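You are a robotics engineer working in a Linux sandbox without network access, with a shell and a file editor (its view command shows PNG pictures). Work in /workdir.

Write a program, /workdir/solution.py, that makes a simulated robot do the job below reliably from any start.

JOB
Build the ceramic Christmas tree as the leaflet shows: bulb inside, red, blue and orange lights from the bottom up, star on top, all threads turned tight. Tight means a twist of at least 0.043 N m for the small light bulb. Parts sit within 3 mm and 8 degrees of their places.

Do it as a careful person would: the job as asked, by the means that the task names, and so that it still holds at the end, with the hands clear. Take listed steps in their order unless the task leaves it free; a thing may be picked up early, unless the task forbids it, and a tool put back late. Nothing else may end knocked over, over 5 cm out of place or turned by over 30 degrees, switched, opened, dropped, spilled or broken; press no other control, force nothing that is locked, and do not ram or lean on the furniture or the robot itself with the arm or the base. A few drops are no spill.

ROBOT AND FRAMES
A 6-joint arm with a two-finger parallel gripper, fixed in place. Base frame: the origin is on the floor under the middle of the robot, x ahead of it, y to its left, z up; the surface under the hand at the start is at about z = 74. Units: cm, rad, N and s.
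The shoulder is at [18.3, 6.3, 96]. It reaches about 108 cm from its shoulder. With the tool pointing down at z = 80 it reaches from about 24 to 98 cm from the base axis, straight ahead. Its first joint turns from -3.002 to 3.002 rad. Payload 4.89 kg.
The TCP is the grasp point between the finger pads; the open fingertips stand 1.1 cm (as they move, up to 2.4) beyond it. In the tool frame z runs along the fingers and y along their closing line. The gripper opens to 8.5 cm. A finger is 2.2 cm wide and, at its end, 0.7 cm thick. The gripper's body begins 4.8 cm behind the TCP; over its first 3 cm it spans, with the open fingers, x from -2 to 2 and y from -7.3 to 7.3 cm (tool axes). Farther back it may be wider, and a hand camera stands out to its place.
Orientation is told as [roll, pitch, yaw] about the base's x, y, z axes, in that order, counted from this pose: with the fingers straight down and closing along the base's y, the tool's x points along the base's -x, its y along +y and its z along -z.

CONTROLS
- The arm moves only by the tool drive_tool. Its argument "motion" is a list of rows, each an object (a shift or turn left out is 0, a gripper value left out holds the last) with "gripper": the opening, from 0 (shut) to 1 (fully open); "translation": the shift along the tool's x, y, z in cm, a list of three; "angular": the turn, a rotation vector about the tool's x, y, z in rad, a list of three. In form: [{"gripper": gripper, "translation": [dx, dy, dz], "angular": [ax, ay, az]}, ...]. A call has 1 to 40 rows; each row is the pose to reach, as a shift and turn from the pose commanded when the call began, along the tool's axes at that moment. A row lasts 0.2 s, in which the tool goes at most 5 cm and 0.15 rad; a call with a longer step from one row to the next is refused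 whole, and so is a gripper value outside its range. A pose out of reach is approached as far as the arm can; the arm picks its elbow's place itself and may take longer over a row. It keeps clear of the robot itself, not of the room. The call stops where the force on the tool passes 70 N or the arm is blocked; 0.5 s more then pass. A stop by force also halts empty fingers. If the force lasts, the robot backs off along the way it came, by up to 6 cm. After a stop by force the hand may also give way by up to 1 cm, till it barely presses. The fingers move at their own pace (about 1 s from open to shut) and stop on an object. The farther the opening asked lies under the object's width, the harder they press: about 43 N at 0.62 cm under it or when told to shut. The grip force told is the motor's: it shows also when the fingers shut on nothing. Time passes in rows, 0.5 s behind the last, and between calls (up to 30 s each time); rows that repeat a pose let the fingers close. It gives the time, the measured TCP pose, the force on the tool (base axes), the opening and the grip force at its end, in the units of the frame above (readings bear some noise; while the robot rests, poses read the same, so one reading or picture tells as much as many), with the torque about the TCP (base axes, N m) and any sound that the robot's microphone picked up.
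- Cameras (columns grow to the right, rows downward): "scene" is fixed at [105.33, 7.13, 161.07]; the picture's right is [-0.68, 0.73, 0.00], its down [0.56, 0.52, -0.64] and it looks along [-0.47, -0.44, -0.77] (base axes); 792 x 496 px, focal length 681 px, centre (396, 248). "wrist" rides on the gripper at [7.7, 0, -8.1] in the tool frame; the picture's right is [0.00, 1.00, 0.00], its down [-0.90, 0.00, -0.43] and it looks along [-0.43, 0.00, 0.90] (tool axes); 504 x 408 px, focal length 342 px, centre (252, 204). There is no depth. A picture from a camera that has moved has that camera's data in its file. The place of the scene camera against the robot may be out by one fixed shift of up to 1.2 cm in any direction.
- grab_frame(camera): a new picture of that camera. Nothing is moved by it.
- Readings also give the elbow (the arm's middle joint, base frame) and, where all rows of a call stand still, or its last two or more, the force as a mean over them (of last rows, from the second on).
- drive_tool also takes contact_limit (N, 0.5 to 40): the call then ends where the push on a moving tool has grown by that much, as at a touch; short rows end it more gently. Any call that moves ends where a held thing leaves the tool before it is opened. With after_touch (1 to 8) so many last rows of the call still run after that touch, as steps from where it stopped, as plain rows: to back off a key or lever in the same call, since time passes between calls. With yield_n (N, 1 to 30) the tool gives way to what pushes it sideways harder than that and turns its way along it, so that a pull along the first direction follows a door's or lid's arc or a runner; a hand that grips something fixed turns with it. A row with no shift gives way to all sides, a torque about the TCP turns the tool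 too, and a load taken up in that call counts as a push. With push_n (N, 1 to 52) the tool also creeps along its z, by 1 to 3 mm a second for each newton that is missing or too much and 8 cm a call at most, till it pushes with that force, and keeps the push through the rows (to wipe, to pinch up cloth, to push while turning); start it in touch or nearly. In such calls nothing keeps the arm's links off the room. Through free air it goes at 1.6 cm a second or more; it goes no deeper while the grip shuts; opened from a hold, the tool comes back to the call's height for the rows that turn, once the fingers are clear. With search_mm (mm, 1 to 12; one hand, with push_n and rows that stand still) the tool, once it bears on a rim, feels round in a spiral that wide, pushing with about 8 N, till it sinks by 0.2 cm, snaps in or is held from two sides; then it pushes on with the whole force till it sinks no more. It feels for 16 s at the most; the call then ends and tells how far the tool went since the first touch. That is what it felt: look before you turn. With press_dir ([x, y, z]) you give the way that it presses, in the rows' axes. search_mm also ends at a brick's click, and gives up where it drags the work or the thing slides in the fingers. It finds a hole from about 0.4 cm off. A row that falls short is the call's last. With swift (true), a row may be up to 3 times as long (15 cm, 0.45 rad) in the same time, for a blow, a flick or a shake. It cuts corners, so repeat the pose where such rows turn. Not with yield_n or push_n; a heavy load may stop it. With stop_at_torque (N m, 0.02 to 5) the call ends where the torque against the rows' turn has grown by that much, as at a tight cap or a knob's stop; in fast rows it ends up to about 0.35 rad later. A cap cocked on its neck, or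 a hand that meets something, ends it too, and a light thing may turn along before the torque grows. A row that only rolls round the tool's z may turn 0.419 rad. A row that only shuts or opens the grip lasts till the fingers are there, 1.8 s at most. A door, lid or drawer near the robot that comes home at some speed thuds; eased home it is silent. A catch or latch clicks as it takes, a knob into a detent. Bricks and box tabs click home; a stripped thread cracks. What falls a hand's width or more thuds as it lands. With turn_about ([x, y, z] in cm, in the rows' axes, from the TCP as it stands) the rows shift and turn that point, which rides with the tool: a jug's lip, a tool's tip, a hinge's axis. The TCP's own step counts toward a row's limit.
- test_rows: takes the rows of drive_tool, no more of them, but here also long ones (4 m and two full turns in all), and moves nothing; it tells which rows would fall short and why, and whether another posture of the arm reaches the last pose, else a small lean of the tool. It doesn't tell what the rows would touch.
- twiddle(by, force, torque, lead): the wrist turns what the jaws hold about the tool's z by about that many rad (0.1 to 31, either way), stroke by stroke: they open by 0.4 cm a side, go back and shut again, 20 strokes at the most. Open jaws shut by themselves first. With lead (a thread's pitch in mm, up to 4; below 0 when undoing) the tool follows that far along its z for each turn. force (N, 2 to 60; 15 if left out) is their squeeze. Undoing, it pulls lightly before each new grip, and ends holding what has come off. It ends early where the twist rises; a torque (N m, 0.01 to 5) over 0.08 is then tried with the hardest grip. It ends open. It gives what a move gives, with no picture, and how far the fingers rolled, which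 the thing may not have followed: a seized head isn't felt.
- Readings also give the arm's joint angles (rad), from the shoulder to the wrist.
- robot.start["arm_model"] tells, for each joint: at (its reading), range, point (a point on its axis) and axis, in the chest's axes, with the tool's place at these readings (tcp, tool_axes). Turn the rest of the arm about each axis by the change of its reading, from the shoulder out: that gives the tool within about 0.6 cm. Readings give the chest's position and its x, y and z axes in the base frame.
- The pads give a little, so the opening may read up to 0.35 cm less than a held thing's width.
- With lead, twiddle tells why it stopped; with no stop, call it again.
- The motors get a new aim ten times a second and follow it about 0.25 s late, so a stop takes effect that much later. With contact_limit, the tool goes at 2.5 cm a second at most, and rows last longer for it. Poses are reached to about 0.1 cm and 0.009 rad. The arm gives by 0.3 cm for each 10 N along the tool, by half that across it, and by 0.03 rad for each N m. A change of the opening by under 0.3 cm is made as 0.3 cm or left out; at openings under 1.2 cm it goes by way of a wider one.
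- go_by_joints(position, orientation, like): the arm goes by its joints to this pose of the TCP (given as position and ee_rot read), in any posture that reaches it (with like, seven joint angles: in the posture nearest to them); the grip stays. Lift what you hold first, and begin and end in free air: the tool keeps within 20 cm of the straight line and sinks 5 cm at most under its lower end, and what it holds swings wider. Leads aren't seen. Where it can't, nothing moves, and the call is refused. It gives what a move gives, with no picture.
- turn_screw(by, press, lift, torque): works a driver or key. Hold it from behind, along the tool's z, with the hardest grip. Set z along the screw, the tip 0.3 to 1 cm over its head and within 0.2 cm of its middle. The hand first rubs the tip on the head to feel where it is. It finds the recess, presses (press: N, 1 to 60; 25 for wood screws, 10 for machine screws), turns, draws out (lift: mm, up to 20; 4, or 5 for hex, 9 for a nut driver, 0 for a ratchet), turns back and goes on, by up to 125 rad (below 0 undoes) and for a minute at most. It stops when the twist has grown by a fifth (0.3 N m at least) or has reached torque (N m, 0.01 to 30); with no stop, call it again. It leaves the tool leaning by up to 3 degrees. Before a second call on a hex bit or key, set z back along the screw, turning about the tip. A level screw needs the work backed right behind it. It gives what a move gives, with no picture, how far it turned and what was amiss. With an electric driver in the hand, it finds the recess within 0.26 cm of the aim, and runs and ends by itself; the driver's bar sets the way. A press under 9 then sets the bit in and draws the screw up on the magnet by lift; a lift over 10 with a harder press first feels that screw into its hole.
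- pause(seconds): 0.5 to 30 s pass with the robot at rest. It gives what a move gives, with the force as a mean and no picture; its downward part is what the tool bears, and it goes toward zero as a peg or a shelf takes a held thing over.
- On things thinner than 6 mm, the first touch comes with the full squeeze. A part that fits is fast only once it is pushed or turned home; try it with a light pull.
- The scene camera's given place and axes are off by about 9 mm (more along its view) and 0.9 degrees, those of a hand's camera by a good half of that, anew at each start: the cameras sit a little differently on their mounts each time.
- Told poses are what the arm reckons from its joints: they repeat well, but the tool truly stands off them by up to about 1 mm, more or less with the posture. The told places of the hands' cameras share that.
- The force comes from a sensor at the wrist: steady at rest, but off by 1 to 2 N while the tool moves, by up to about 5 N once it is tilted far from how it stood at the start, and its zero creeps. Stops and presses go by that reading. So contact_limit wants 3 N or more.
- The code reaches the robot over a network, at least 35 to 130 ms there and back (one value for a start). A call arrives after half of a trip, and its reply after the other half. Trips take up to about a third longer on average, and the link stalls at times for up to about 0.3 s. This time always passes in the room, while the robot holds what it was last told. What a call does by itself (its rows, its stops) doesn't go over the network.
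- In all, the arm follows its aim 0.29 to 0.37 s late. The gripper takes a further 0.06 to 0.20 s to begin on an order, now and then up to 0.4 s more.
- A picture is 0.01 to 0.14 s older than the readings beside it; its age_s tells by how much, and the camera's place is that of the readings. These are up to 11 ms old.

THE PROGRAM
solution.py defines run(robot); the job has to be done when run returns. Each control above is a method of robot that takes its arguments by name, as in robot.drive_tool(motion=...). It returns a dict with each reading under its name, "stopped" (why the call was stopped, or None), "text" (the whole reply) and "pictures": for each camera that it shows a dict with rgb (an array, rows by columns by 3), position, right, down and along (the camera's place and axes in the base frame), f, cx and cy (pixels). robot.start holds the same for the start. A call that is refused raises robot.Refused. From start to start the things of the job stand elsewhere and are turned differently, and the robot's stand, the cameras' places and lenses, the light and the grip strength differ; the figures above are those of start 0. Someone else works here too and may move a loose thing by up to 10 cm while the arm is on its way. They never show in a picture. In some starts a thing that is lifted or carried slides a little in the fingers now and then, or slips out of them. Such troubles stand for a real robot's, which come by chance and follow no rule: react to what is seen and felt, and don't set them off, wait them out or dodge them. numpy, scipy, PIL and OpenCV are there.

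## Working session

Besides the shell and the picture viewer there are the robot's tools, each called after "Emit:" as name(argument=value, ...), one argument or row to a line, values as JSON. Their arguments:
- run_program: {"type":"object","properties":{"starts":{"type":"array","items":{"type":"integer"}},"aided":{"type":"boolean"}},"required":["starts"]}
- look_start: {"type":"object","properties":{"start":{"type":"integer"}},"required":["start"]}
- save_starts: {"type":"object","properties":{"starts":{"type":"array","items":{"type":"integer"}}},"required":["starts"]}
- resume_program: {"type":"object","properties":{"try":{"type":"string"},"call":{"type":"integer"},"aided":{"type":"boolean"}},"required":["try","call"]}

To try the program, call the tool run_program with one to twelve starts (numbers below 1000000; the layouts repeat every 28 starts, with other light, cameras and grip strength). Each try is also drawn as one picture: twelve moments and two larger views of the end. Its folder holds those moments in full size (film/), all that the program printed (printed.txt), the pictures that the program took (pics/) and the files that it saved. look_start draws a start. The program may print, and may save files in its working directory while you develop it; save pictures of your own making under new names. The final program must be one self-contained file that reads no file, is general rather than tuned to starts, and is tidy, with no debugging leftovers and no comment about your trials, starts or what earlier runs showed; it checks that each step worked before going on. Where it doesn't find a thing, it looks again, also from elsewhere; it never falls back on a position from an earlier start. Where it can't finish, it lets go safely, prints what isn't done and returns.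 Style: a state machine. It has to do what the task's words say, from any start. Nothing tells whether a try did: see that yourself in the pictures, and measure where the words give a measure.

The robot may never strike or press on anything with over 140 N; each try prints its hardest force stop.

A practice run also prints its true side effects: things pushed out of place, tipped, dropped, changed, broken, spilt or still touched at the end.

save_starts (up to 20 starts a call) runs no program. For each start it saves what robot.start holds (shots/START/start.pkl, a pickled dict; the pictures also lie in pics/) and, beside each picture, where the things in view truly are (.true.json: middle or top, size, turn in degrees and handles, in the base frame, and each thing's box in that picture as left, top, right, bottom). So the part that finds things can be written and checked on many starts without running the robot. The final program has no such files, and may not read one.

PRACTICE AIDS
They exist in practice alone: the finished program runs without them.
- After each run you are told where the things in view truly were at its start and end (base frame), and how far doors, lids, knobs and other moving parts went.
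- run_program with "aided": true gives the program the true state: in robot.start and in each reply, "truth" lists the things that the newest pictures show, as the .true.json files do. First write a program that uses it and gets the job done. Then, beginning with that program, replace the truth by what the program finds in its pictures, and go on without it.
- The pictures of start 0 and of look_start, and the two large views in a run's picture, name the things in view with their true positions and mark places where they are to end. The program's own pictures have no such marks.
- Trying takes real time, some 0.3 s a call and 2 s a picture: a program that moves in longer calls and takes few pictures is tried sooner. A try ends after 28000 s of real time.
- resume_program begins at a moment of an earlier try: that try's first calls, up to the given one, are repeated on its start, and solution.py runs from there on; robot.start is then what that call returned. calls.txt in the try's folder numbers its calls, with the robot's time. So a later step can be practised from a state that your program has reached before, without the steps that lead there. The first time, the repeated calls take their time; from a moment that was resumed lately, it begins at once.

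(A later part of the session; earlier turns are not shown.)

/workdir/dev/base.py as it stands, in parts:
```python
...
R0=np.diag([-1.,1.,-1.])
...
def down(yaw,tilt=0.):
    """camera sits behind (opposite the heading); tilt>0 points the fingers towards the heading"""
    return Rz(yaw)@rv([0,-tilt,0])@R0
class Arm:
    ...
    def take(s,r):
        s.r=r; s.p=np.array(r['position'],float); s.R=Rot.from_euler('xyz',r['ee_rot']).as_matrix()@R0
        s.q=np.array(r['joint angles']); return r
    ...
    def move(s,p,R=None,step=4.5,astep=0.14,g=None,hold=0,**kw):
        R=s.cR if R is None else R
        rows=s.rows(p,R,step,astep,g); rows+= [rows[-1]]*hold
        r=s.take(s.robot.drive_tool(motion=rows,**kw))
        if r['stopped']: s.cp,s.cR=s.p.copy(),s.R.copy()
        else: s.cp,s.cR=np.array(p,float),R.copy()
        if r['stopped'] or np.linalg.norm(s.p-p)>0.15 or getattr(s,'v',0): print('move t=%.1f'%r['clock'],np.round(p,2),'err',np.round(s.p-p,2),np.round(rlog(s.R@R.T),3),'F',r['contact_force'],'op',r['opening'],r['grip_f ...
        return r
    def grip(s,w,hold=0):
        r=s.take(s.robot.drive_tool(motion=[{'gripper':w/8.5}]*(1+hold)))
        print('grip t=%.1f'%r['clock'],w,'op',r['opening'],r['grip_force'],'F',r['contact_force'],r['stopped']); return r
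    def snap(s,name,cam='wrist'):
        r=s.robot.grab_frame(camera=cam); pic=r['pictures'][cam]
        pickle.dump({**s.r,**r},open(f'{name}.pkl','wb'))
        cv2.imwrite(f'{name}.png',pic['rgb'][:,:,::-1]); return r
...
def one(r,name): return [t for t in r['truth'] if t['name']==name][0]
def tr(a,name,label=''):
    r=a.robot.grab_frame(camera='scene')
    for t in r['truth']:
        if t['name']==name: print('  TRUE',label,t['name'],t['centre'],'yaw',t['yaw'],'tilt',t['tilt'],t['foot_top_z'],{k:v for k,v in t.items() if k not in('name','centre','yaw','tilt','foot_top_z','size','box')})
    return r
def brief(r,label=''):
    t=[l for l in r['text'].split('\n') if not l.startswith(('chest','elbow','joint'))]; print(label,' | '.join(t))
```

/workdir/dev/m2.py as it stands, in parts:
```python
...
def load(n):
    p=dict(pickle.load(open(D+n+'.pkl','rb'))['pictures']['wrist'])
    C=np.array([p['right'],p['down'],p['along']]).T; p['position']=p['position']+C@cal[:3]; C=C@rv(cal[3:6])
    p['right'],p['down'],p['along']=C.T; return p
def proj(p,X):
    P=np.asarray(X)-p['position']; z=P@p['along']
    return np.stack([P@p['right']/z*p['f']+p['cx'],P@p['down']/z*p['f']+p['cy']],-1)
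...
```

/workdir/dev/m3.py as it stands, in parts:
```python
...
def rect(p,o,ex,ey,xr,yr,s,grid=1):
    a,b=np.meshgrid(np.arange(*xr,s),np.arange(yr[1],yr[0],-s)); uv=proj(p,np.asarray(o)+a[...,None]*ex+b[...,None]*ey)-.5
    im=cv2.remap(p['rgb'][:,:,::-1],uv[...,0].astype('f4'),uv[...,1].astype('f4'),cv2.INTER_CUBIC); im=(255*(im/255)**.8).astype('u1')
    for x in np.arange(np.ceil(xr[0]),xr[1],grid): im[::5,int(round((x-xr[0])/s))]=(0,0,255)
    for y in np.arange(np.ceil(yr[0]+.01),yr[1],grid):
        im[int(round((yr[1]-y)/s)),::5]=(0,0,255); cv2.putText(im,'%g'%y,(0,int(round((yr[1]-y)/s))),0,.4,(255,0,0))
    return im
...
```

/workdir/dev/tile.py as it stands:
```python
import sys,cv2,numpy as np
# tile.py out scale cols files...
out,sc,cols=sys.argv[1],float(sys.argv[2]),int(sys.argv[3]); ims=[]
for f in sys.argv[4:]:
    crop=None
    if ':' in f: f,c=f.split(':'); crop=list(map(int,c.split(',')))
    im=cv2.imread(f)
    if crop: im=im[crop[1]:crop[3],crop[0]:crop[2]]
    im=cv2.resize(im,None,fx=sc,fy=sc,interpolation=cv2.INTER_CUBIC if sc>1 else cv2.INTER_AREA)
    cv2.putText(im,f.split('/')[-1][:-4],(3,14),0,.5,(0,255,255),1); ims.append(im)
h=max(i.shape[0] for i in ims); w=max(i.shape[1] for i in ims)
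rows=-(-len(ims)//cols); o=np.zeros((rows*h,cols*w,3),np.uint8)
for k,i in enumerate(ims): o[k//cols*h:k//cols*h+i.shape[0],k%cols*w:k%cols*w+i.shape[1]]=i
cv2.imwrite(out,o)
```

Emit:
run_program(
  starts=[12],
  aided=true,
)

```text
start 12: the program ran to its end; ended at 48 s after 39 calls; force stops 0; side effects: none; picture: runs/006_start12/film.png
truly, at the start (base frame, cm): ceramic tree foot middle [82.7, -6.3, 76.8], turned -62.0 degrees; ceramic tree middle [66.2, 20.7, 83.9], turned 11.0 degrees; red peg light middle [92.5, -24.2, 75.9], turned -175.0 degrees; red peg light middle [88.9, -23.1, 75.9], turned -98.0 degrees; red peg light middle [54.8, -23.8, 75.9], turned 176.0 degrees; red peg light middle [74.5, 5.9, 75.9], turned -31.0 degrees; blue peg light middle [57.8, -15.5, 75.9], turned 49.0 degrees; blue peg light middle [88.7, -32.4, 75.9], turned 118.0 degrees; blue peg light middle [69.7, -4.4, 75.9], turned 125.0 degrees; blue peg light middle [61.8, 4.9, 75.9], turned 96.0 degrees; orange peg light middle [51.9, -35.8, 75.9], turned 75.0 degrees; orange peg light middle [66.8, -8.2, 75.9], turned 117.0 degrees; orange peg light middle [52.5, -27.2, 75.9], turned -128.0 degrees; orange peg light middle [60.7, -4.6, 75.9], turned -164.0 degrees; tree star middle [82.1, -21.4, 78.1], turned -87.0 degrees; small light bulb middle [75.5, -46.8, 75.1], turned -118.0 degrees
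truly, at the end (base frame, cm): ceramic tree foot middle [81.6, 0.8, 76.8], turned -62.0 degrees; ceramic tree middle [66.2, 20.7, 83.9], turned 11.0 degrees; red peg light middle [92.5, -24.2, 75.9], turned -175.0 degrees; red peg light middle [88.9, -23.1, 75.9], turned -98.0 degrees; red peg light middle [54.8, -23.8, 75.9], turned 176.0 degrees; red peg light middle [74.5, 5.9, 75.9], turned -31.0 degrees; blue peg light middle [57.8, -15.5, 75.9], turned 49.0 degrees; blue peg light middle [88.7, -32.4, 75.9], turned 118.0 degrees; blue peg light middle [69.7, -4.4, 75.9], turned 125.0 degrees; blue peg light middle [61.8, 4.9, 75.9], turned 96.0 degrees; orange peg light middle [51.9, -35.8, 75.9], turned 75.0 degrees; orange peg light middle [66.8, -8.2, 75.9], turned 117.0 degrees; orange peg light middle [52.5, -27.2, 75.9], turned -128.0 degrees; orange peg light middle [60.7, -4.6, 75.9], turned -164.0 degrees; tree star middle [82.1, -21.4, 78.1], turned -87.0 degrees; small light bulb middle [81.6, 0.8, 81.4], turned 180.0 degrees
sition: [82.67, -6.28, 81.78] | ee_rot: [-0.002, 0.002, 0.0] | contact_force: [0.2, -0.2, -8.6] | mean force: [0.22, -0.19, -8.55] | ft_torque: [0.04, 0.01, -0.01] | opening: 2.4 | grip_force: 38.5
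  TRUE  ceramic tree foot [82.7, -6.2, 77.8] yaw -62.0 tilt 0 [75.0, 80.7] {}
move t=18.3 [81.7  0.7 80.5] err [ 0.02 -0.    0.31] [-0.002  0.004  0.   ] F [-0.4, -0.5, -7.6] op 2.36 39.0 stopped in row 5: the force on the tool changed by as much as was asked; the commanded pose now lies on the row's line, as far along as the tool got []
down clock: 18.3 | position: [81.72, 0.7, 80.81] | ee_rot: [-0.002, 0.004, 0.0] | contact_force: [-0.4, -0.5, -7.6] | ft_torque: [0.07, -0.05, 0.0] | opening: 2.36 | grip_force: 39.0 | stopped in row 5: the force on the tool changed by as much as was asked; the commanded pose now lies on the row's line, as far along as the tool got
grip t=19.7 4.5 op 4.56 0.1 F [0.0, -0.6, -0.1] None
  TRUE  ceramic tree foot [81.7, 0.8, 76.8] yaw -62.0 tilt 0 [74.0, 79.7] {}
at bulb clock: 27.1 | position: [76.13, -45.55, 76.48] | ee_rot: [-0.004, 0.78, 1.08] | contact_force: [0.9, 0.7, -1.2] | ft_torque: [-0.16, 0.01, -0.07] | opening: 3.84 | grip_force: 0.1
grip t=28.9 1.9 op 2.2 18.9 F [0.8, 0.6, -0.9] None
 clock: 28.9 | position: [76.12, -45.53, 76.52] | ee_rot: [-0.004, 0.78, 1.08] | contact_force: [0.8, 0.6, -0.9] | mean force: [0.68, 0.67, -0.75] | ft_torque: [-0.14, -0.01, -0.08] | opening: 2.2 | grip_force: 18.9
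  TRUE  small light bulb [75.4, -46.9, 87.1] yaw 153.0 tilt 90 [86.0, 88.2] {}
  TRUE  small light bulb [81.5, 0.9, 83.4] yaw -180.0 tilt 0 [80.8, 86.0] {}
move t=40.2 [80.22  0.8  81.85] err [ 0.04 -0.06  1.46] [ 0.    -0.009  0.002] F [0.3, -1.9, 0.4] op 2.2 19.5 stopped in row 11: the force on the tool changed by as much as was asked; the commanded pose now lies on the row's line, as far along as the tool got []
insert clock: 40.2 | position: [80.26, 0.74, 83.31] | ee_rot: [0.0, -0.794, 0.002] | contact_force: [0.3, -1.9, 0.4] | ft_torque: [0.08, 0.13, 0.16] | opening: 2.2 | grip_force: 19.5 | stopped in row 11: the force on the tool changed by as much as was asked; the commanded pose now lies on the row's line, as far along as the tool got
  TRUE  small light bulb [81.6, 0.8, 81.9] yaw 180.0 tilt 0 [79.3, 84.5] {}
grip t=41.8 3.6 op 3.64 0.1 F [0.3, -1.9, 1.2] None
  TRUE released small light bulb [81.6, 0.8, 81.4] yaw 180.0 tilt 0 [78.8, 84.0] {}
  TRUE  small light bulb [81.6, 0.8, 81.4] yaw 180.0 tilt 0 [78.8, 84.0] {}
```

```bash
cd /workdir
python3 dev/tile.py tmp/a.png 0.7 4 runs/006_start12/p{0,1,2,3,4,5,6,7}.png
cat dev/base.py > solution.py; cat >> solution.py <<'E'
def run(robot):
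    a=Arm(robot); a.take(robot.pause(seconds=.5)); a.cp,a.cR=a.p.copy(),a.R.copy(); a.cR=down(0)
    for k in range(3):
        r=a.take(robot.twiddle(by=12,force=15,torque=0.06,lead=2.5)); brief(r,'tw'); print([k for k in r]); tr(a,'small light bulb')
    a.cp,a.cR=a.p.copy(),a.R.copy()
    a.move(a.p+[0,0,8]); a.snap('q0')
E
```

```text
(no output)
```

Emit:
resume_program(
  try="006_start12",
  call=38,
  aided=true,
)

```text
start 12: the program ran to its end; ended at 149 s after 9 calls; force stops 0; side effects: none; picture: runs/007_start12/film.png
truly, at the start (base frame, cm): ceramic tree foot middle [82.7, -6.3, 76.8], turned -62.0 degrees; ceramic tree middle [66.2, 20.7, 83.9], turned 11.0 degrees; red peg light middle [92.5, -24.2, 75.9], turned -175.0 degrees; red peg light middle [88.9, -23.1, 75.9], turned -98.0 degrees; red peg light middle [54.8, -23.8, 75.9], turned 176.0 degrees; red peg light middle [74.5, 5.9, 75.9], turned -31.0 degrees; blue peg light middle [57.8, -15.5, 75.9], turned 49.0 degrees; blue peg light middle [88.7, -32.4, 75.9], turned 118.0 degrees; blue peg light middle [69.7, -4.4, 75.9], turned 125.0 degrees; blue peg light middle [61.8, 4.9, 75.9], turned 96.0 degrees; orange peg light middle [51.9, -35.8, 75.9], turned 75.0 degrees; orange peg light middle [66.8, -8.2, 75.9], turned 117.0 degrees; orange peg light middle [52.5, -27.2, 75.9], turned -128.0 degrees; orange peg light middle [60.7, -4.6, 75.9], turned -164.0 degrees; tree star middle [82.1, -21.4, 78.1], turned -87.0 degrees; small light bulb middle [75.5, -46.8, 75.1], turned -118.0 degrees
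truly, at the end (base frame, cm): ceramic tree foot middle [81.6, 0.8, 76.8], turned -64.0 degrees; ceramic tree middle [66.2, 20.7, 83.9], turned 11.0 degrees; red peg light middle [92.5, -24.2, 75.9], turned -175.0 degrees; red peg light middle [88.9, -23.1, 75.9], turned -98.0 degrees; red peg light middle [54.8, -23.8, 75.9], turned 176.0 degrees; red peg light middle [74.5, 5.9, 75.9], turned -31.0 degrees; blue peg light middle [57.8, -15.5, 75.9], turned 49.0 degrees; blue peg light middle [88.7, -32.4, 75.9], turned 118.0 degrees; blue peg light middle [69.7, -4.4, 75.9], turned 125.0 degrees; blue peg light middle [61.8, 4.9, 75.9], turned 96.0 degrees; orange peg light middle [51.9, -35.8, 75.9], turned 75.0 degrees; orange peg light middle [66.8, -8.2, 75.9], turned 117.0 degrees; orange peg light middle [52.5, -27.2, 75.9], turned -128.0 degrees; orange peg light middle [60.7, -4.6, 75.9], turned -164.0 degrees; tree star middle [82.1, -21.4, 78.1], turned -87.0 degrees; small light bulb middle [81.6, 0.8, 80.7], turned -177.0 degrees
tw clock: 90.3 | position: [81.63, 0.75, 82.96] | ee_rot: [0.0, 0.005, -2.578] | contact_force: [-0.1, -0.1, 0.3] | mean force: [-0.35, -0.07, 0.19] | ft_torque: [0.01, -0.02, -0.02] | opening: 3.2 | grip_force: 0.0 | fingers rolled: 12.008 | strokes: 5
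['stopped', 'text', 'clock', 'position', 'ee_rot', 'contact_force', 'mean force', 'ft_torque', 'opening', 'grip_force', 'joint angles', 'elbow', 'chest position', 'chest axes', 'fingers rolled', 'strokes', 'truth', 'pictures']
  TRUE  small light bulb [81.6, 0.8, 81.0] yaw -148.0 tilt 0 [78.4, 83.6] {}
tw clock: 134.9 | position: [81.66, 0.76, 82.66] | ee_rot: [-0.005, -0.023, 0.094] | contact_force: [-0.2, -0.2, -0.1] | mean force: [-0.12, -0.3, -0.03] | ft_torque: [0.05, -0.06, -0.02] | opening: 3.2 | grip_force: 0.0 | fingers rolled: 6.493 | strokes: 5 | stopped: the twist at the wrist rose to the torque asked for
['stopped', 'text', 'clock', 'position', 'ee_rot', 'contact_force', 'mean force', 'ft_torque', 'opening', 'grip_force', 'joint angles', 'elbow', 'chest position', 'chest axes', 'fingers rolled', 'strokes', 'truth', 'pictures']
  TRUE  small light bulb [81.6, 0.8, 80.7] yaw -175.0 tilt 0 [78.1, 83.3] {}
tw clock: 147.2 | position: [81.66, 0.77, 82.67] | ee_rot: [-0.007, -0.023, 0.071] | contact_force: [-0.2, 0.3, 0.1] | mean force: [-0.15, 0.26, 0.12] | ft_torque: [-0.04, -0.05, -0.04] | opening: 3.2 | grip_force: 0.1 | fingers rolled: 0.017 | strokes: 2 | stopped: the twist at the wrist rose to the torque asked for
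['stopped', 'text', 'clock', 'position', 'ee_rot', 'contact_force', 'mean force', 'ft_torque', 'opening', 'grip_force', 'joint angles', 'elbow', 'chest position', 'chest axes', 'fingers rolled', 'strokes', 'truth', 'pictures']
  TRUE  small light bulb [81.6, 0.8, 80.7] yaw -177.0 tilt 0 [78.1, 83.3] {}
```

View /workdir/tmp/a.png

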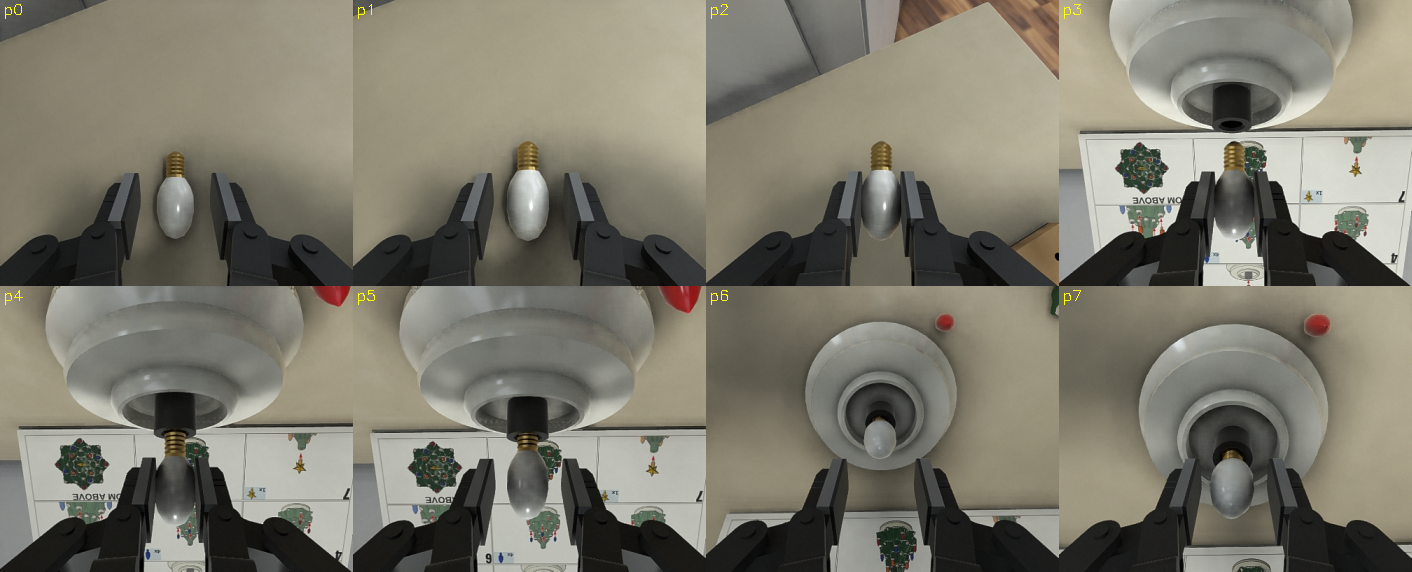

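```bash
cd /workdir
cat dev/base.py > solution.py; cat >> solution.py <<'E'
def run(robot):
    a=Arm(robot); a.take(robot.pause(seconds=.5)); a.cp,a.cR=a.p.copy(),a.R.copy()
    T=np.array([66.2,20.7,92.9]); F=np.array([81.62,0.78,92.9])
    R=down(0.1,0.96); c=np.array([0,0,1.2]); p=T-R@c
    a.move([70,0,102],down(0.1),g=0.6)
    a.move(p-4*R[:,2]+[0,0,2],R); a.snap('p0'); a.move(p,step=1.5,hold=1); brief(robot.pause(seconds=.5),'before'); a.grip(0); a.snap('p1')
    a.move(p+[0,0,1],step=.5); brief(robot.pause(seconds=.5),'lifted'); tr(a,'ceramic tree')
    a.move(p+[0,0,11],step=2); a.snap('p2'); tr(a,'ceramic tree'); p=F-R@c
    a.move(p+[0,0,11],step=2); tr(a,'ceramic tree'); a.move(p+[0,0,5.2],step=1.5); tr(a,'ceramic tree')
    brief(a.move(p+[0,0,2],step=.25,contact_limit=7),'down'); tr(a,'ceramic tree');  a.grip(5); a.snap('p3'); tr(a,'ceramic tree','rel')
    a.move(a.cp-4*R[:,2]+[0,0,4]); t=one(tr(a,'ceramic tree'),'ceramic tree'); tr(a,'ceramic tree foot')
    base=np.r_[t['centre'][:2],t['foot_top_z'][0]]; ang=np.radians(t['yaw'])+np.pi
    S=base+8.27*np.array([np.cos(ang),np.sin(ang),0])+[0,0,3.6]
    P=np.array([61.8,4.9,74+2.2]); P=np.array([54.8,-23.8,76.2])
    R=down(0,0); c=np.array([0,0,1.7]); p=P-R@c
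    a.move(p+[0,0,15],R,g=.3); a.move(p+[0,0,3]); a.snap('p4'); a.move(p,step=1,hold=1); brief(a.grip(0.9)); a.move(p+[0,0,10],step=2); a.snap('p5')
    R=down(ang+np.pi,0); p=S+[0,0,2.2]-R@c
    a.move(p+[0,0,3]-6*np.array([np.cos(ang+np.pi),np.sin(ang+np.pi),0]),R); a.move(p+[0,0,0.8],step=2,hold=2); a.snap('p6'); print('S',S)
    def near():
        r=robot.grab_frame(camera='scene'); print([(t['centre'],t['tilt'],t['foot_top_z']) for t in r['truth'] if 'peg' in t['name'] and t['centre'][2]>77])
    near()
    brief(a.move(p-[0,0,1.6],step=.15,contact_limit=4),'insert'); near(); a.snap('p7')
    brief(a.move(p-[0,0,1.6],step=.1,contact_limit=4),'insert'); near()
    a.grip(2.3); near(); a.move(a.cp+[0,0,3],step=1.5); a.snap('p8'); near(); tr(a,'ceramic tree')
E
```

```text
(no output)
```

Emit:
resume_program(
  try="007_start12",
  call=46,
  aided=true,
)

```text
start 12: the program ran to its end; ended at 196 s after 48 calls; force stops 0; side effects: none; picture: runs/008_start12/film.png
truly, at the start (base frame, cm): ceramic tree foot middle [82.7, -6.3, 76.8], turned -62.0 degrees; ceramic tree middle [66.2, 20.7, 83.9], turned 11.0 degrees; red peg light middle [92.5, -24.2, 75.9], turned -175.0 degrees; red peg light middle [88.9, -23.1, 75.9], turned -98.0 degrees; red peg light middle [54.8, -23.8, 75.9], turned 176.0 degrees; red peg light middle [74.5, 5.9, 75.9], turned -31.0 degrees; blue peg light middle [57.8, -15.5, 75.9], turned 49.0 degrees; blue peg light middle [88.7, -32.4, 75.9], turned 118.0 degrees; blue peg light middle [69.7, -4.4, 75.9], turned 125.0 degrees; blue peg light middle [61.8, 4.9, 75.9], turned 96.0 degrees; orange peg light middle [51.9, -35.8, 75.9], turned 75.0 degrees; orange peg light middle [66.8, -8.2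, 75.9], turned 117.0 degrees; orange peg light middle [52.5, -27.2, 75.9], turned -128.0 degrees; orange peg light middle [60.7, -4.6, 75.9], turned -164.0 degrees; tree star middle [82.1, -21.4, 78.1], turned -87.0 degrees; small light bulb middle [75.5, -46.8, 75.1], turned -118.0 degrees
truly, at the end (base frame, cm): ceramic tree foot middle [81.6, 0.8, 76.8], turned -64.0 degrees; ceramic tree middle [81.7, 0.8, 87.6], turned 11.0 degrees; red peg light middle [92.5, -24.2, 75.9], turned -175.0 degrees; red peg light middle [88.9, -23.1, 75.9], turned -98.0 degrees; red peg light middle [73.5, -0.7, 82.0], turned -173.0 degrees; red peg light middle [74.5, 5.9, 75.9], turned -32.0 degrees; blue peg light middle [57.8, -15.5, 75.9], turned 49.0 degrees; blue peg light middle [88.7, -32.4, 75.9], turned 118.0 degrees; blue peg light middle [69.7, -4.4, 75.9], turned 125.0 degrees; blue peg light middle [61.8, 4.9, 75.9], turned 96.0 degrees; orange peg light middle [51.9, -35.8, 75.9], turned 75.0 degrees; orange peg light middle [66.8, -8.2, 75.9], turned 117.0 degrees; orange peg light middle [52.5, -27.2, 75.9], turned -128.0 degrees; orange peg light middle [60.7, -4.6, 75.9], turned -164.0 degrees; tree star middle [82.1, -21.4, 78.1], turned -87.0 degrees; star holder middle [82.1, -21.4, 75.0], turned -87.0 degrees
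.32, 0.2] | opening: 2.64 | grip_force: 38.2 | stopped in row 9: the force on the tool changed by as much as was asked; the commanded pose now lies on the row's line, as far along as the tool got
  TRUE  ceramic tree [81.6, 0.8, 87.6] yaw 11.0 tilt 1 [77.5, 97.7] {}
grip t=172.2 5 op 5.0 0.0 F [0.4, -2.2, 1.8] None
  TRUE rel ceramic tree [81.6, 0.8, 87.6] yaw 11.0 tilt 1 [77.5, 97.7] {}
move t=173.7 [ 77.45   0.28 103.53] err [-0.11  0.11 -0.04] [-0.008 -0.003 -0.   ] F [0.2, -1.9, 1.3] op 5.0 0.0 None []
  TRUE  ceramic tree [81.6, 0.8, 87.6] yaw 11.0 tilt 1 [77.5, 97.7] {}
  TRUE  ceramic tree foot [81.6, 0.8, 76.8] yaw -64.0 tilt 0 [74.0, 79.7] {}
grip t=180.8 0.9 op 1.28 17.0 F [-0.2, 0.1, 0.5] None
 clock: 180.8 | position: [54.81, -23.81, 77.93] | ee_rot: [-0.007, -0.004, 0.002] | contact_force: [-0.2, 0.1, 0.5] | mean force: [-0.14, 0.07, 0.43] | ft_torque: [-0.01, -0.04, -0.01] | opening: 1.28 | grip_force: 17.0
S [73.48194319 -0.77799039 81.1       ]
[([73.4, -0.8, 83.7], 0, [81.8, 85.6])]
move t=190.6 [73.48 -0.78 83.4 ] err [-0.03  0.02  0.61] [-0.006 -0.003  0.002] F [0.4, -0.4, 1.0] op 1.28 17.6 stopped in row 15: the force on the tool changed by as much as was asked; the commanded pose now lies on the row's line, as far along as the tool got []
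insert clock: 190.6 | position: [73.45, -0.76, 84.01] | ee_rot: [-0.007, -0.002, 0.194] | contact_force: [0.4, -0.4, 1.0] | ft_torque: [0.05, -0.03, -0.02] | opening: 1.28 | grip_force: 17.6 | stopped in row 15: the force on the tool changed by as much as was asked; the commanded pose now lies on the row's line, as far along as the tool got
[([73.4, -0.7, 82.0], 0, [80.1, 83.9])]
move t=192.5 [73.48 -0.78 83.4 ] err [ 0.06 -0.    0.62] [0. 0. 0.] F [0.3, -0.5, 1.4] op 1.28 16.5 stopped in row 5: the force on the tool changed by as much as was asked; the commanded pose now lies on the row's line, as far along as the tool got []
insert clock: 192.5 | position: [73.54, -0.78, 84.02] | ee_rot: [-0.007, -0.002, 0.194] | contact_force: [0.3, -0.5, 1.4] | ft_torque: [0.06, -0.02, -0.03] | opening: 1.28 | grip_force: 16.5 | stopped in row 5: the force on the tool changed by as much as was asked; the commanded pose now lies on the row's line, as far along as the tool got
[([73.5, -0.8, 82.0], 0, [80.1, 83.9])]
grip t=193.8 2.3 op 2.24 0.1 F [0.1, 0.0, 0.4] None
[([73.5, -0.7, 82.0], 1, [80.1, 83.9])]
[([73.5, -0.7, 82.0], 1, [80.1, 83.9])]
  TRUE  ceramic tree [81.7, 0.8, 87.6] yaw 11.0 tilt 1 [77.5, 97.7] {}
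```

```bash
cd /workdir; head -22 runs/008_start12/printed.txt | cut -c1-230; python3 dev/tile.py tmp/a.png 0.9 3 runs/008_start12/p{0,1,2,3,4,5,6,7,8}.png
```

```text
before clock: 156.6 | position: [65.21, 20.6, 93.52] | ee_rot: [-0.004, -0.963, 0.103] | contact_force: [-0.5, -2.1, 1.9] | mean force: [-0.48, -1.91, 1.9] | ft_torque: [0.02, 0.24, 0.2] | opening: 5.12 | grip_force: 0.1
grip t=158.2 0 op 2.64 38.6 F [0.1, -2.8, 1.7] None
move t=159.5 [65.22 20.6  94.59] err [ 0.02 -0.1  -0.12] [-0.002 -0.002 -0.   ] F [0.5, -2.1, -3.3] op 2.64 38.2 None []
lifted clock: 160.7 | position: [65.21, 20.55, 94.54] | ee_rot: [-0.004, -0.962, 0.103] | contact_force: [0.1, -2.0, -3.7] | mean force: [0.24, -2.06, -3.89] | ft_torque: [0.02, 0.21, 0.15] | opening: 2.64 | grip_force: 39.2
  TRUE  ceramic tree [66.1, 20.7, 84.9] yaw 11.0 tilt 0 [74.9, 94.9] {}
  TRUE  ceramic tree [66.1, 20.7, 94.9] yaw 11.0 tilt 0 [84.9, 104.9] {}
  TRUE  ceramic tree [81.6, 0.8, 94.9] yaw 11.0 tilt 0 [84.9, 104.9] {}
  TRUE  ceramic tree [81.6, 0.8, 89.2] yaw 11.0 tilt 0 [79.2, 99.2] {}
move t=170.7 [80.64  0.68 95.59] err [ 0.07 -0.07  1.65] [0.006 0.003 0.001] F [0.9, -2.6, -0.8] op 2.64 38.2 stopped in row 9: the force on the tool changed by as much as was asked; the commanded pose now lies on the row's line, 
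down clock: 170.7 | position: [80.71, 0.61, 97.24] | ee_rot: [0.01, -0.958, 0.093] | contact_force: [0.9, -2.6, -0.8] | ft_torque: [0.04, 0.32, 0.2] | opening: 2.64 | grip_force: 38.2 | stopped in row 9: the force on the tool chan
  TRUE  ceramic tree [81.6, 0.8, 87.6] yaw 11.0 tilt 1 [77.5, 97.7] {}
grip t=172.2 5 op 5.0 0.0 F [0.4, -2.2, 1.8] None
  TRUE rel ceramic tree [81.6, 0.8, 87.6] yaw 11.0 tilt 1 [77.5, 97.7] {}
move t=173.7 [ 77.45   0.28 103.53] err [-0.11  0.11 -0.04] [-0.008 -0.003 -0.   ] F [0.2, -1.9, 1.3] op 5.0 0.0 None []
  TRUE  ceramic tree [81.6, 0.8, 87.6] yaw 11.0 tilt 1 [77.5, 97.7] {}
  TRUE  ceramic tree foot [81.6, 0.8, 76.8] yaw -64.0 tilt 0 [74.0, 79.7] {}
grip t=180.8 0.9 op 1.28 17.0 F [-0.2, 0.1, 0.5] None
 clock: 180.8 | position: [54.81, -23.81, 77.93] | ee_rot: [-0.007, -0.004, 0.002] | contact_force: [-0.2, 0.1, 0.5] | mean force: [-0.14, 0.07, 0.43] | ft_torque: [-0.01, -0.04, -0.01] | opening: 1.28 | grip_force: 17.0
S [73.48194319 -0.77799039 81.1       ]
[([73.4, -0.8, 83.7], 0, [81.8, 85.6])]
move t=190.6 [73.48 -0.78 83.4 ] err [-0.03  0.02  0.61] [-0.006 -0.003  0.002] F [0.4, -0.4, 1.0] op 1.28 17.6 stopped in row 15: the force on the tool changed by as much as was asked; the commanded pose now lies on the row's lin
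insert clock: 190.6 | position: [73.45, -0.76, 84.01] | ee_rot: [-0.007, -0.002, 0.194] | contact_force: [0.4, -0.4, 1.0] | ft_torque: [0.05, -0.03, -0.02] | opening: 1.28 | grip_force: 17.6 | stopped in row 15: the force on the t
```

View /workdir/tmp/a.png

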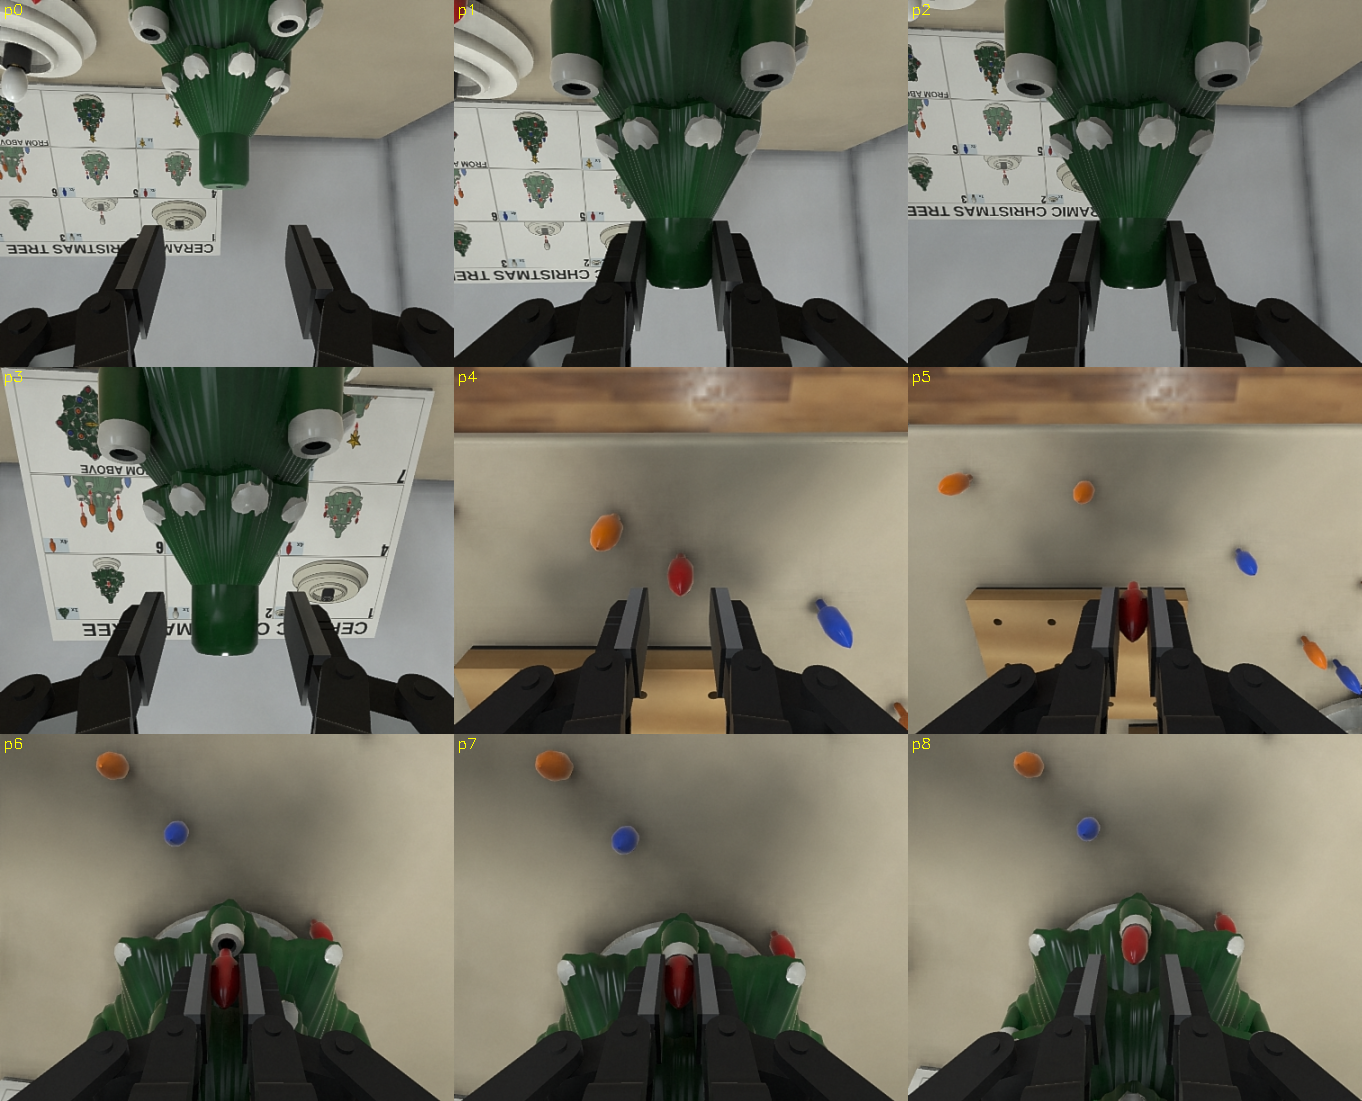

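```bash
cd /workdir
tail -2 runs/008_start12/calls.txt
cat dev/base.py > solution.py; cat >> solution.py <<'E'
def run(robot):
    a=Arm(robot); a.take(robot.pause(seconds=.5)); a.cp,a.cR=a.p.copy(),a.R.copy()
    def near(l):
        r=robot.grab_frame(camera='wrist'); print(l,'tcp',a.p,'F',a.r['contact_force'],[(t['centre'],t['tilt']) for t in r['truth'] if 'peg' in t['name'] and t['centre'][2]>77])
    R=down(0.19); p=np.array([73.5,-0.75,84.0]); a.move(p,R,step=1); a.grip(.9); a.move(p+[0,0,1.8],step=.5)
    import io,contextlib
    for off in ([.1,0],[0,.2],[-.2,0],[0,-.3],[-.3,0],[0,.4],[0,0]):
        o=np.r_[off,0]
        with contextlib.redirect_stdout(io.StringIO()):
            a.move(p+o+[0,0,1.6],step=.5,hold=1); a.move(p+o-[0,0,.3],step=.15,contact_limit=3.5)
        near(off)
        a.move(a.cp+[0,0,1.6],step=.5)
    a.move(p,step=.3); a.grip(2.2); a.move(p+[-3,0,6]); a.move([70,-15,95])
    S=np.array([82.1,-21.4,79.0]); R=down(np.radians(-87)); c=np.array([0,0,1.4]); p=S-R@c
    a.move(p+[0,0,6],R,g=.35); a.snap('p0'); a.move(p,step=1.5,hold=1); a.grip(0.7); a.snap('p1'); tr(a,'tree star'); a.move(p+[0,0,4],step=1);a.snap('p2'); tr(a,'tree star')
    a.move([76,-12,108],down(0.19)); t=one(tr(a,'ceramic tree'),'ceramic tree'); tr(a,'tree star')
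    p=np.array([81.75,0.8,97.55+4.2])-R@c
    a.move(p+[0,0,2],hold=2); a.snap('p3'); tr(a,'tree star'); a.move(p-[0,0,2],step=.15,contact_limit=4); a.snap('p4'); tr(a,'tree star'); a.move(p-[0,0,2],step=.1,contact_limit=6); a.grip(3); tr(a,'tree star'); a.move(a.cp+[-1,0,3]); a.snap('p5'); tr(a,'tree star')
E
```

```text
93 195.6 s grab_frame
94 195.7 s grab_frame
```

Emit:
resume_program(
  try="008_start12",
  call=93,
  aided=true,
)

```text
start 12: the program ran to its end; ended at 274 s after 60 calls; force stops 0; side effects: none; picture: runs/009_start12/film.png
truly, at the start (base frame, cm): ceramic tree foot middle [82.7, -6.3, 76.8], turned -62.0 degrees; ceramic tree middle [66.2, 20.7, 83.9], turned 11.0 degrees; red peg light middle [92.5, -24.2, 75.9], turned -175.0 degrees; red peg light middle [88.9, -23.1, 75.9], turned -98.0 degrees; red peg light middle [54.8, -23.8, 75.9], turned 176.0 degrees; red peg light middle [74.5, 5.9, 75.9], turned -31.0 degrees; blue peg light middle [57.8, -15.5, 75.9], turned 49.0 degrees; blue peg light middle [88.7, -32.4, 75.9], turned 118.0 degrees; blue peg light middle [69.7, -4.4, 75.9], turned 125.0 degrees; blue peg light middle [61.8, 4.9, 75.9], turned 96.0 degrees; orange peg light middle [51.9, -35.8, 75.9], turned 75.0 degrees; orange peg light middle [66.8, -8.2, 75.9], turned 117.0 degrees; orange peg light middle [52.5, -27.2, 75.9], turned -128.0 degrees; orange peg light middle [60.7, -4.6, 75.9], turned -164.0 degrees; tree star middle [82.1, -21.4, 78.1], turned -87.0 degrees; small light bulb middle [75.5, -46.8, 75.1], turned -118.0 degrees
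truly, at the end (base frame, cm): ceramic tree foot middle [81.6, 0.8, 76.8], turned -64.0 degrees; ceramic tree middle [81.7, 0.8, 87.6], turned 10.0 degrees; red peg light middle [92.5, -24.2, 75.9], turned -175.0 degrees; red peg light middle [88.9, -23.1, 75.9], turned -98.0 degrees; red peg light middle [73.5, -0.6, 82.0], turned -174.0 degrees; red peg light middle [74.5, 6.0, 75.9], turned -32.0 degrees; blue peg light middle [57.8, -15.5, 75.9], turned 49.0 degrees; blue peg light middle [88.7, -32.4, 75.9], turned 118.0 degrees; blue peg light middle [69.7, -4.4, 75.9], turned 125.0 degrees; blue peg light middle [61.8, 4.9, 75.9], turned 96.0 degrees; orange peg light middle [51.9, -35.8, 75.9], turned 75.0 degrees; orange peg light middle [66.8, -8.2, 75.9], turned 117.0 degrees; orange peg light middle [52.5, -27.2, 75.9], turned -128.0 degrees; orange peg light middle [60.7, -4.6, 75.9], turned -164.0 degrees; tree star middle [81.9, 0.7, 99.7], turned 10.0 degrees; tree leaflet middle [105.5, 2.7, 87.3], turned -89.0 degrees
grip t=199.9 0.9 op 1.28 16.1 F [0.3, -0.3, 0.8] None
[0.1, 0] tcp [73.57 -0.71 83.94] F [0.0, -0.4, 1.6] [([73.6, -0.7, 82.0], 1)]
[0, 0.2] tcp [73.54 -0.6  83.93] F [0.1, -0.3, 1.5] [([73.5, -0.5, 82.0], 1)]
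[-0.2, 0] tcp [73.28 -0.74 85.14] F [0.1, -0.3, 1.7] [([73.3, -0.7, 83.2], 1)]
[0, -0.3] tcp [73.51 -1.07 85.11] F [-0.1, 0.0, 2.0] [([73.5, -1.0, 83.2], 1)]
[-0.3, 0] tcp [73.19 -0.75 85.09] F [0.1, -0.4, 1.7] [([73.2, -0.7, 83.2], 1)]
[0, 0.4] tcp [73.53 -0.38 83.93] F [0.2, -0.3, 1.9] [([73.5, -0.3, 82.0], 1)]
[0, 0] tcp [73.4  -0.74 83.94] F [0.6, -0.4, 2.0] [([73.4, -0.7, 82.0], 1)]
grip t=245.9 2.2 op 2.16 0.1 F [-0.1, -0.1, 1.1] None
move t=251.9 [ 82.1 -21.4  86.4] err [ 0.11  0.11 -0.02] [0.001 0.003 0.005] F [0.1, -0.4, 0.5] op 2.96 0.0 None []
grip t=256.1 0.7 op 1.16 18.4 F [0.4, -0.3, 0.5] None
  TRUE  tree star [82.2, -21.4, 78.2] yaw -87.0 tilt 2 [74.8, 81.5] {}
  TRUE  tree star [82.2, -21.4, 82.2] yaw -87.0 tilt 2 [78.8, 85.5] {}
  TRUE  ceramic tree [81.7, 0.8, 87.6] yaw 11.0 tilt 1 [77.5, 97.7] {}
  TRUE  tree star [76.2, -11.9, 105.7] yaw 10.0 tilt 2 [102.4, 109.1] {}
  TRUE  tree star [81.9, 0.9, 102.9] yaw 10.0 tilt 2 [99.5, 106.2] {}
move t=269.5 [ 81.75   0.8  101.15] err [0.03 0.05 0.81] [-0.004  0.003  0.004] F [0.1, -0.5, 0.9] op 1.16 18.0 stopped in row 23: the force on the tool changed by as much as was asked; the commanded pose now lies on the row's line, as far along as the tool got []
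  TRUE  tree star [81.9, 0.9, 99.7] yaw 10.0 tilt 2 [96.3, 103.1] {}
move t=271.6 [ 81.75   0.8  101.15] err [0.03 0.06 0.81] [0. 0. 0.] F [0.3, -0.7, 1.3] op 1.16 18.7 stopped in row 5: the force on the tool changed by as much as was asked; the commanded pose now lies on the row's line, as far along as the tool got []
grip t=272.9 3 op 3.0 0.0 F [-0.1, -0.5, 1.0] None
  TRUE  tree star [81.9, 0.7, 99.7] yaw 10.0 tilt 1 [96.3, 103.1] {}
  TRUE  tree star [81.9, 0.7, 99.7] yaw 10.0 tilt 1 [96.3, 103.1] {}
```

```bash
cd /workdir
head -3 runs/006_start12/printed.txt | cut -c1-140; cat > dev/m4.py <<'E'
import sys; sys.path.insert(0,'dev')
from m2 import *
from m3 import rect
import glob
for f in sorted(glob.glob('runs/00[689]_start12/p?.pkl'))[::2]:
    r=pickle.load(open(f,'rb')); p=np.array(r['position']); R=Rot.from_euler('xyz',r['ee_rot']).as_matrix()@R0; pic=r['pictures']['wrist']
    print(f[5:8],f[-6:-4],np.round(R.T@(pic['position']-p),2),pic['age_s'],end='; ')
print()
# leaflet: centre (105.5,2.7,87.3), yaw -89
st=pickle.load(open('shots/12/start.pkl','rb')); sc=st['pictures']['scene']
for f in glob.glob('runs/009_start12/p?.pkl'):
    for t in pickle.load(open(f,'rb'))['truth']:
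        if 'leaflet' in t['name'] or 'holder' in t['name']: print(t)
from scipy.optimize import least_squares
pix=np.array([[600,45],[748,133],[619,286],[516,166]])
def corners(x):
    c=np.array([x[0],x[1],74.]); e=np.array([np.cos(x[2]),np.sin(x[2]),0]); b=np.cross([0,0,1],e); up=b*np.cos(x[3])+np.array([0,0,np.sin(x[3])])
    return np.array([c-e*x[4]/2+up*x[5],c+e*x[4]/2+up*x[5],c+e*x[4]/2,c-e*x[4]/2]),c,e,up
s=least_squares(lambda x:(proj(sc,corners(x)[0])-pix).ravel(),[95,2,-1.55,.9,44,32]); print(s.x,np.degrees(s.x[3]),s.fun)
_,c,e,up=corners(s.x); a=rect(sc,c,e,up,(-26,26),(-3,37),.08,4)
b=rect(load('b8'),[68.42,-28.6,76],np.array([1.,0,0]),np.array([0,1.,0]),(-10,20),(-13,12),.05)
cv2.imwrite('tmp/a.png',np.hstack([a[:500],b[:500]]))
E
python3 dev/m4.py
```

```text
 clock: 3.1 | position: [82.69, -6.25, 89.68] | ee_rot: [-0.002, 0.003, 0.0] | contact_force: [-0.3, 0.1, 0.2] | ft_torque: [0.01, -0.05, 0.
 clock: 4.7 | position: [82.68, -6.26, 89.66] | ee_rot: [-0.002, 0.002, 0.0] | contact_force: [-0.3, -0.3, 0.0] | mean force: [-0.24, -0.28,
 clock: 6.3 | position: [82.68, -6.26, 89.66] | ee_rot: [-0.002, 0.002, 0.0] | contact_force: [0.0, -0.3, 0.0] | mean force: [-0.24, -0.3, 0
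006 p0 [ 7.72  0.02 -8.1 ] 0.08; 006 p2 [ 7.72  0.01 -8.12] 0.089; 006 p4 [ 7.65 -0.02 -8.3 ] 0.094; 006 p6 [ 7.7  -0.05 -8.12] 0.102; 008 p0 [ 7.69 -0.05 -8.18] 0.077; 008 p2 [ 7.72 -0.04 -8.19] 0.09; 008 p4 [ 7.72 -0.02 -8.17] 0.102; 008 p6 [ 7.74 -0.02 -8.14] 0.105; 008 p8 [ 7.76 -0.02 -8.22] 0.105; 009 p1 [ 7.63 -0.05 -8.15] 0.098; 009 p3 [ 7.71 -0.01 -8.1 ] 0.082; 009 p5 [ 7.72 -0.02 -8.16] 0.087; 
{'name': 'tree leaflet', 'centre': [105.5, 2.7, 87.3], 'size': [42.0, 19.3, 26.5], 'yaw': -89.0, 'tilt': 0, 'foot_top_z': [74.0, 100.5]}
{'name': 'tree leaflet', 'centre': [105.5, 2.7, 87.3], 'size': [42.0, 19.3, 26.5], 'yaw': -89.0, 'tilt': 0, 'foot_top_z': [74.0, 100.5]}
{'name': 'star holder', 'centre': [82.1, -21.4, 75.0], 'size': [6.0, 6.0, 2.0], 'yaw': -87.0, 'tilt': 0, 'foot_top_z': [74.0, 76.0]}
{'name': 'star holder', 'centre': [82.1, -21.4, 75.0], 'size': [6.0, 6.0, 2.0], 'yaw': -87.0, 'tilt': 0, 'foot_top_z': [74.0, 76.0]}
{'name': 'tree leaflet', 'centre': [105.5, 2.7, 87.3], 'size': [42.0, 19.3, 26.5], 'yaw': -89.0, 'tilt': 0, 'foot_top_z': [74.0, 100.5]}
{'name': 'star holder', 'centre': [82.1, -21.4, 75.0], 'size': [6.0, 6.0, 2.0], 'yaw': -87.0, 'tilt': 0, 'foot_top_z': [74.0, 76.0]}
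[ 9.47329855e+01 -3.61833244e-02 -1.52523168e+00  1.05799677e+00
  4.00044412e+01  2.96572230e+01] 60.61874941191489 [-0.05540053 -1.72439305  0.12438474  1.45367139 -0.02301829 -1.31292763
 -0.0952735   1.44675853]
```

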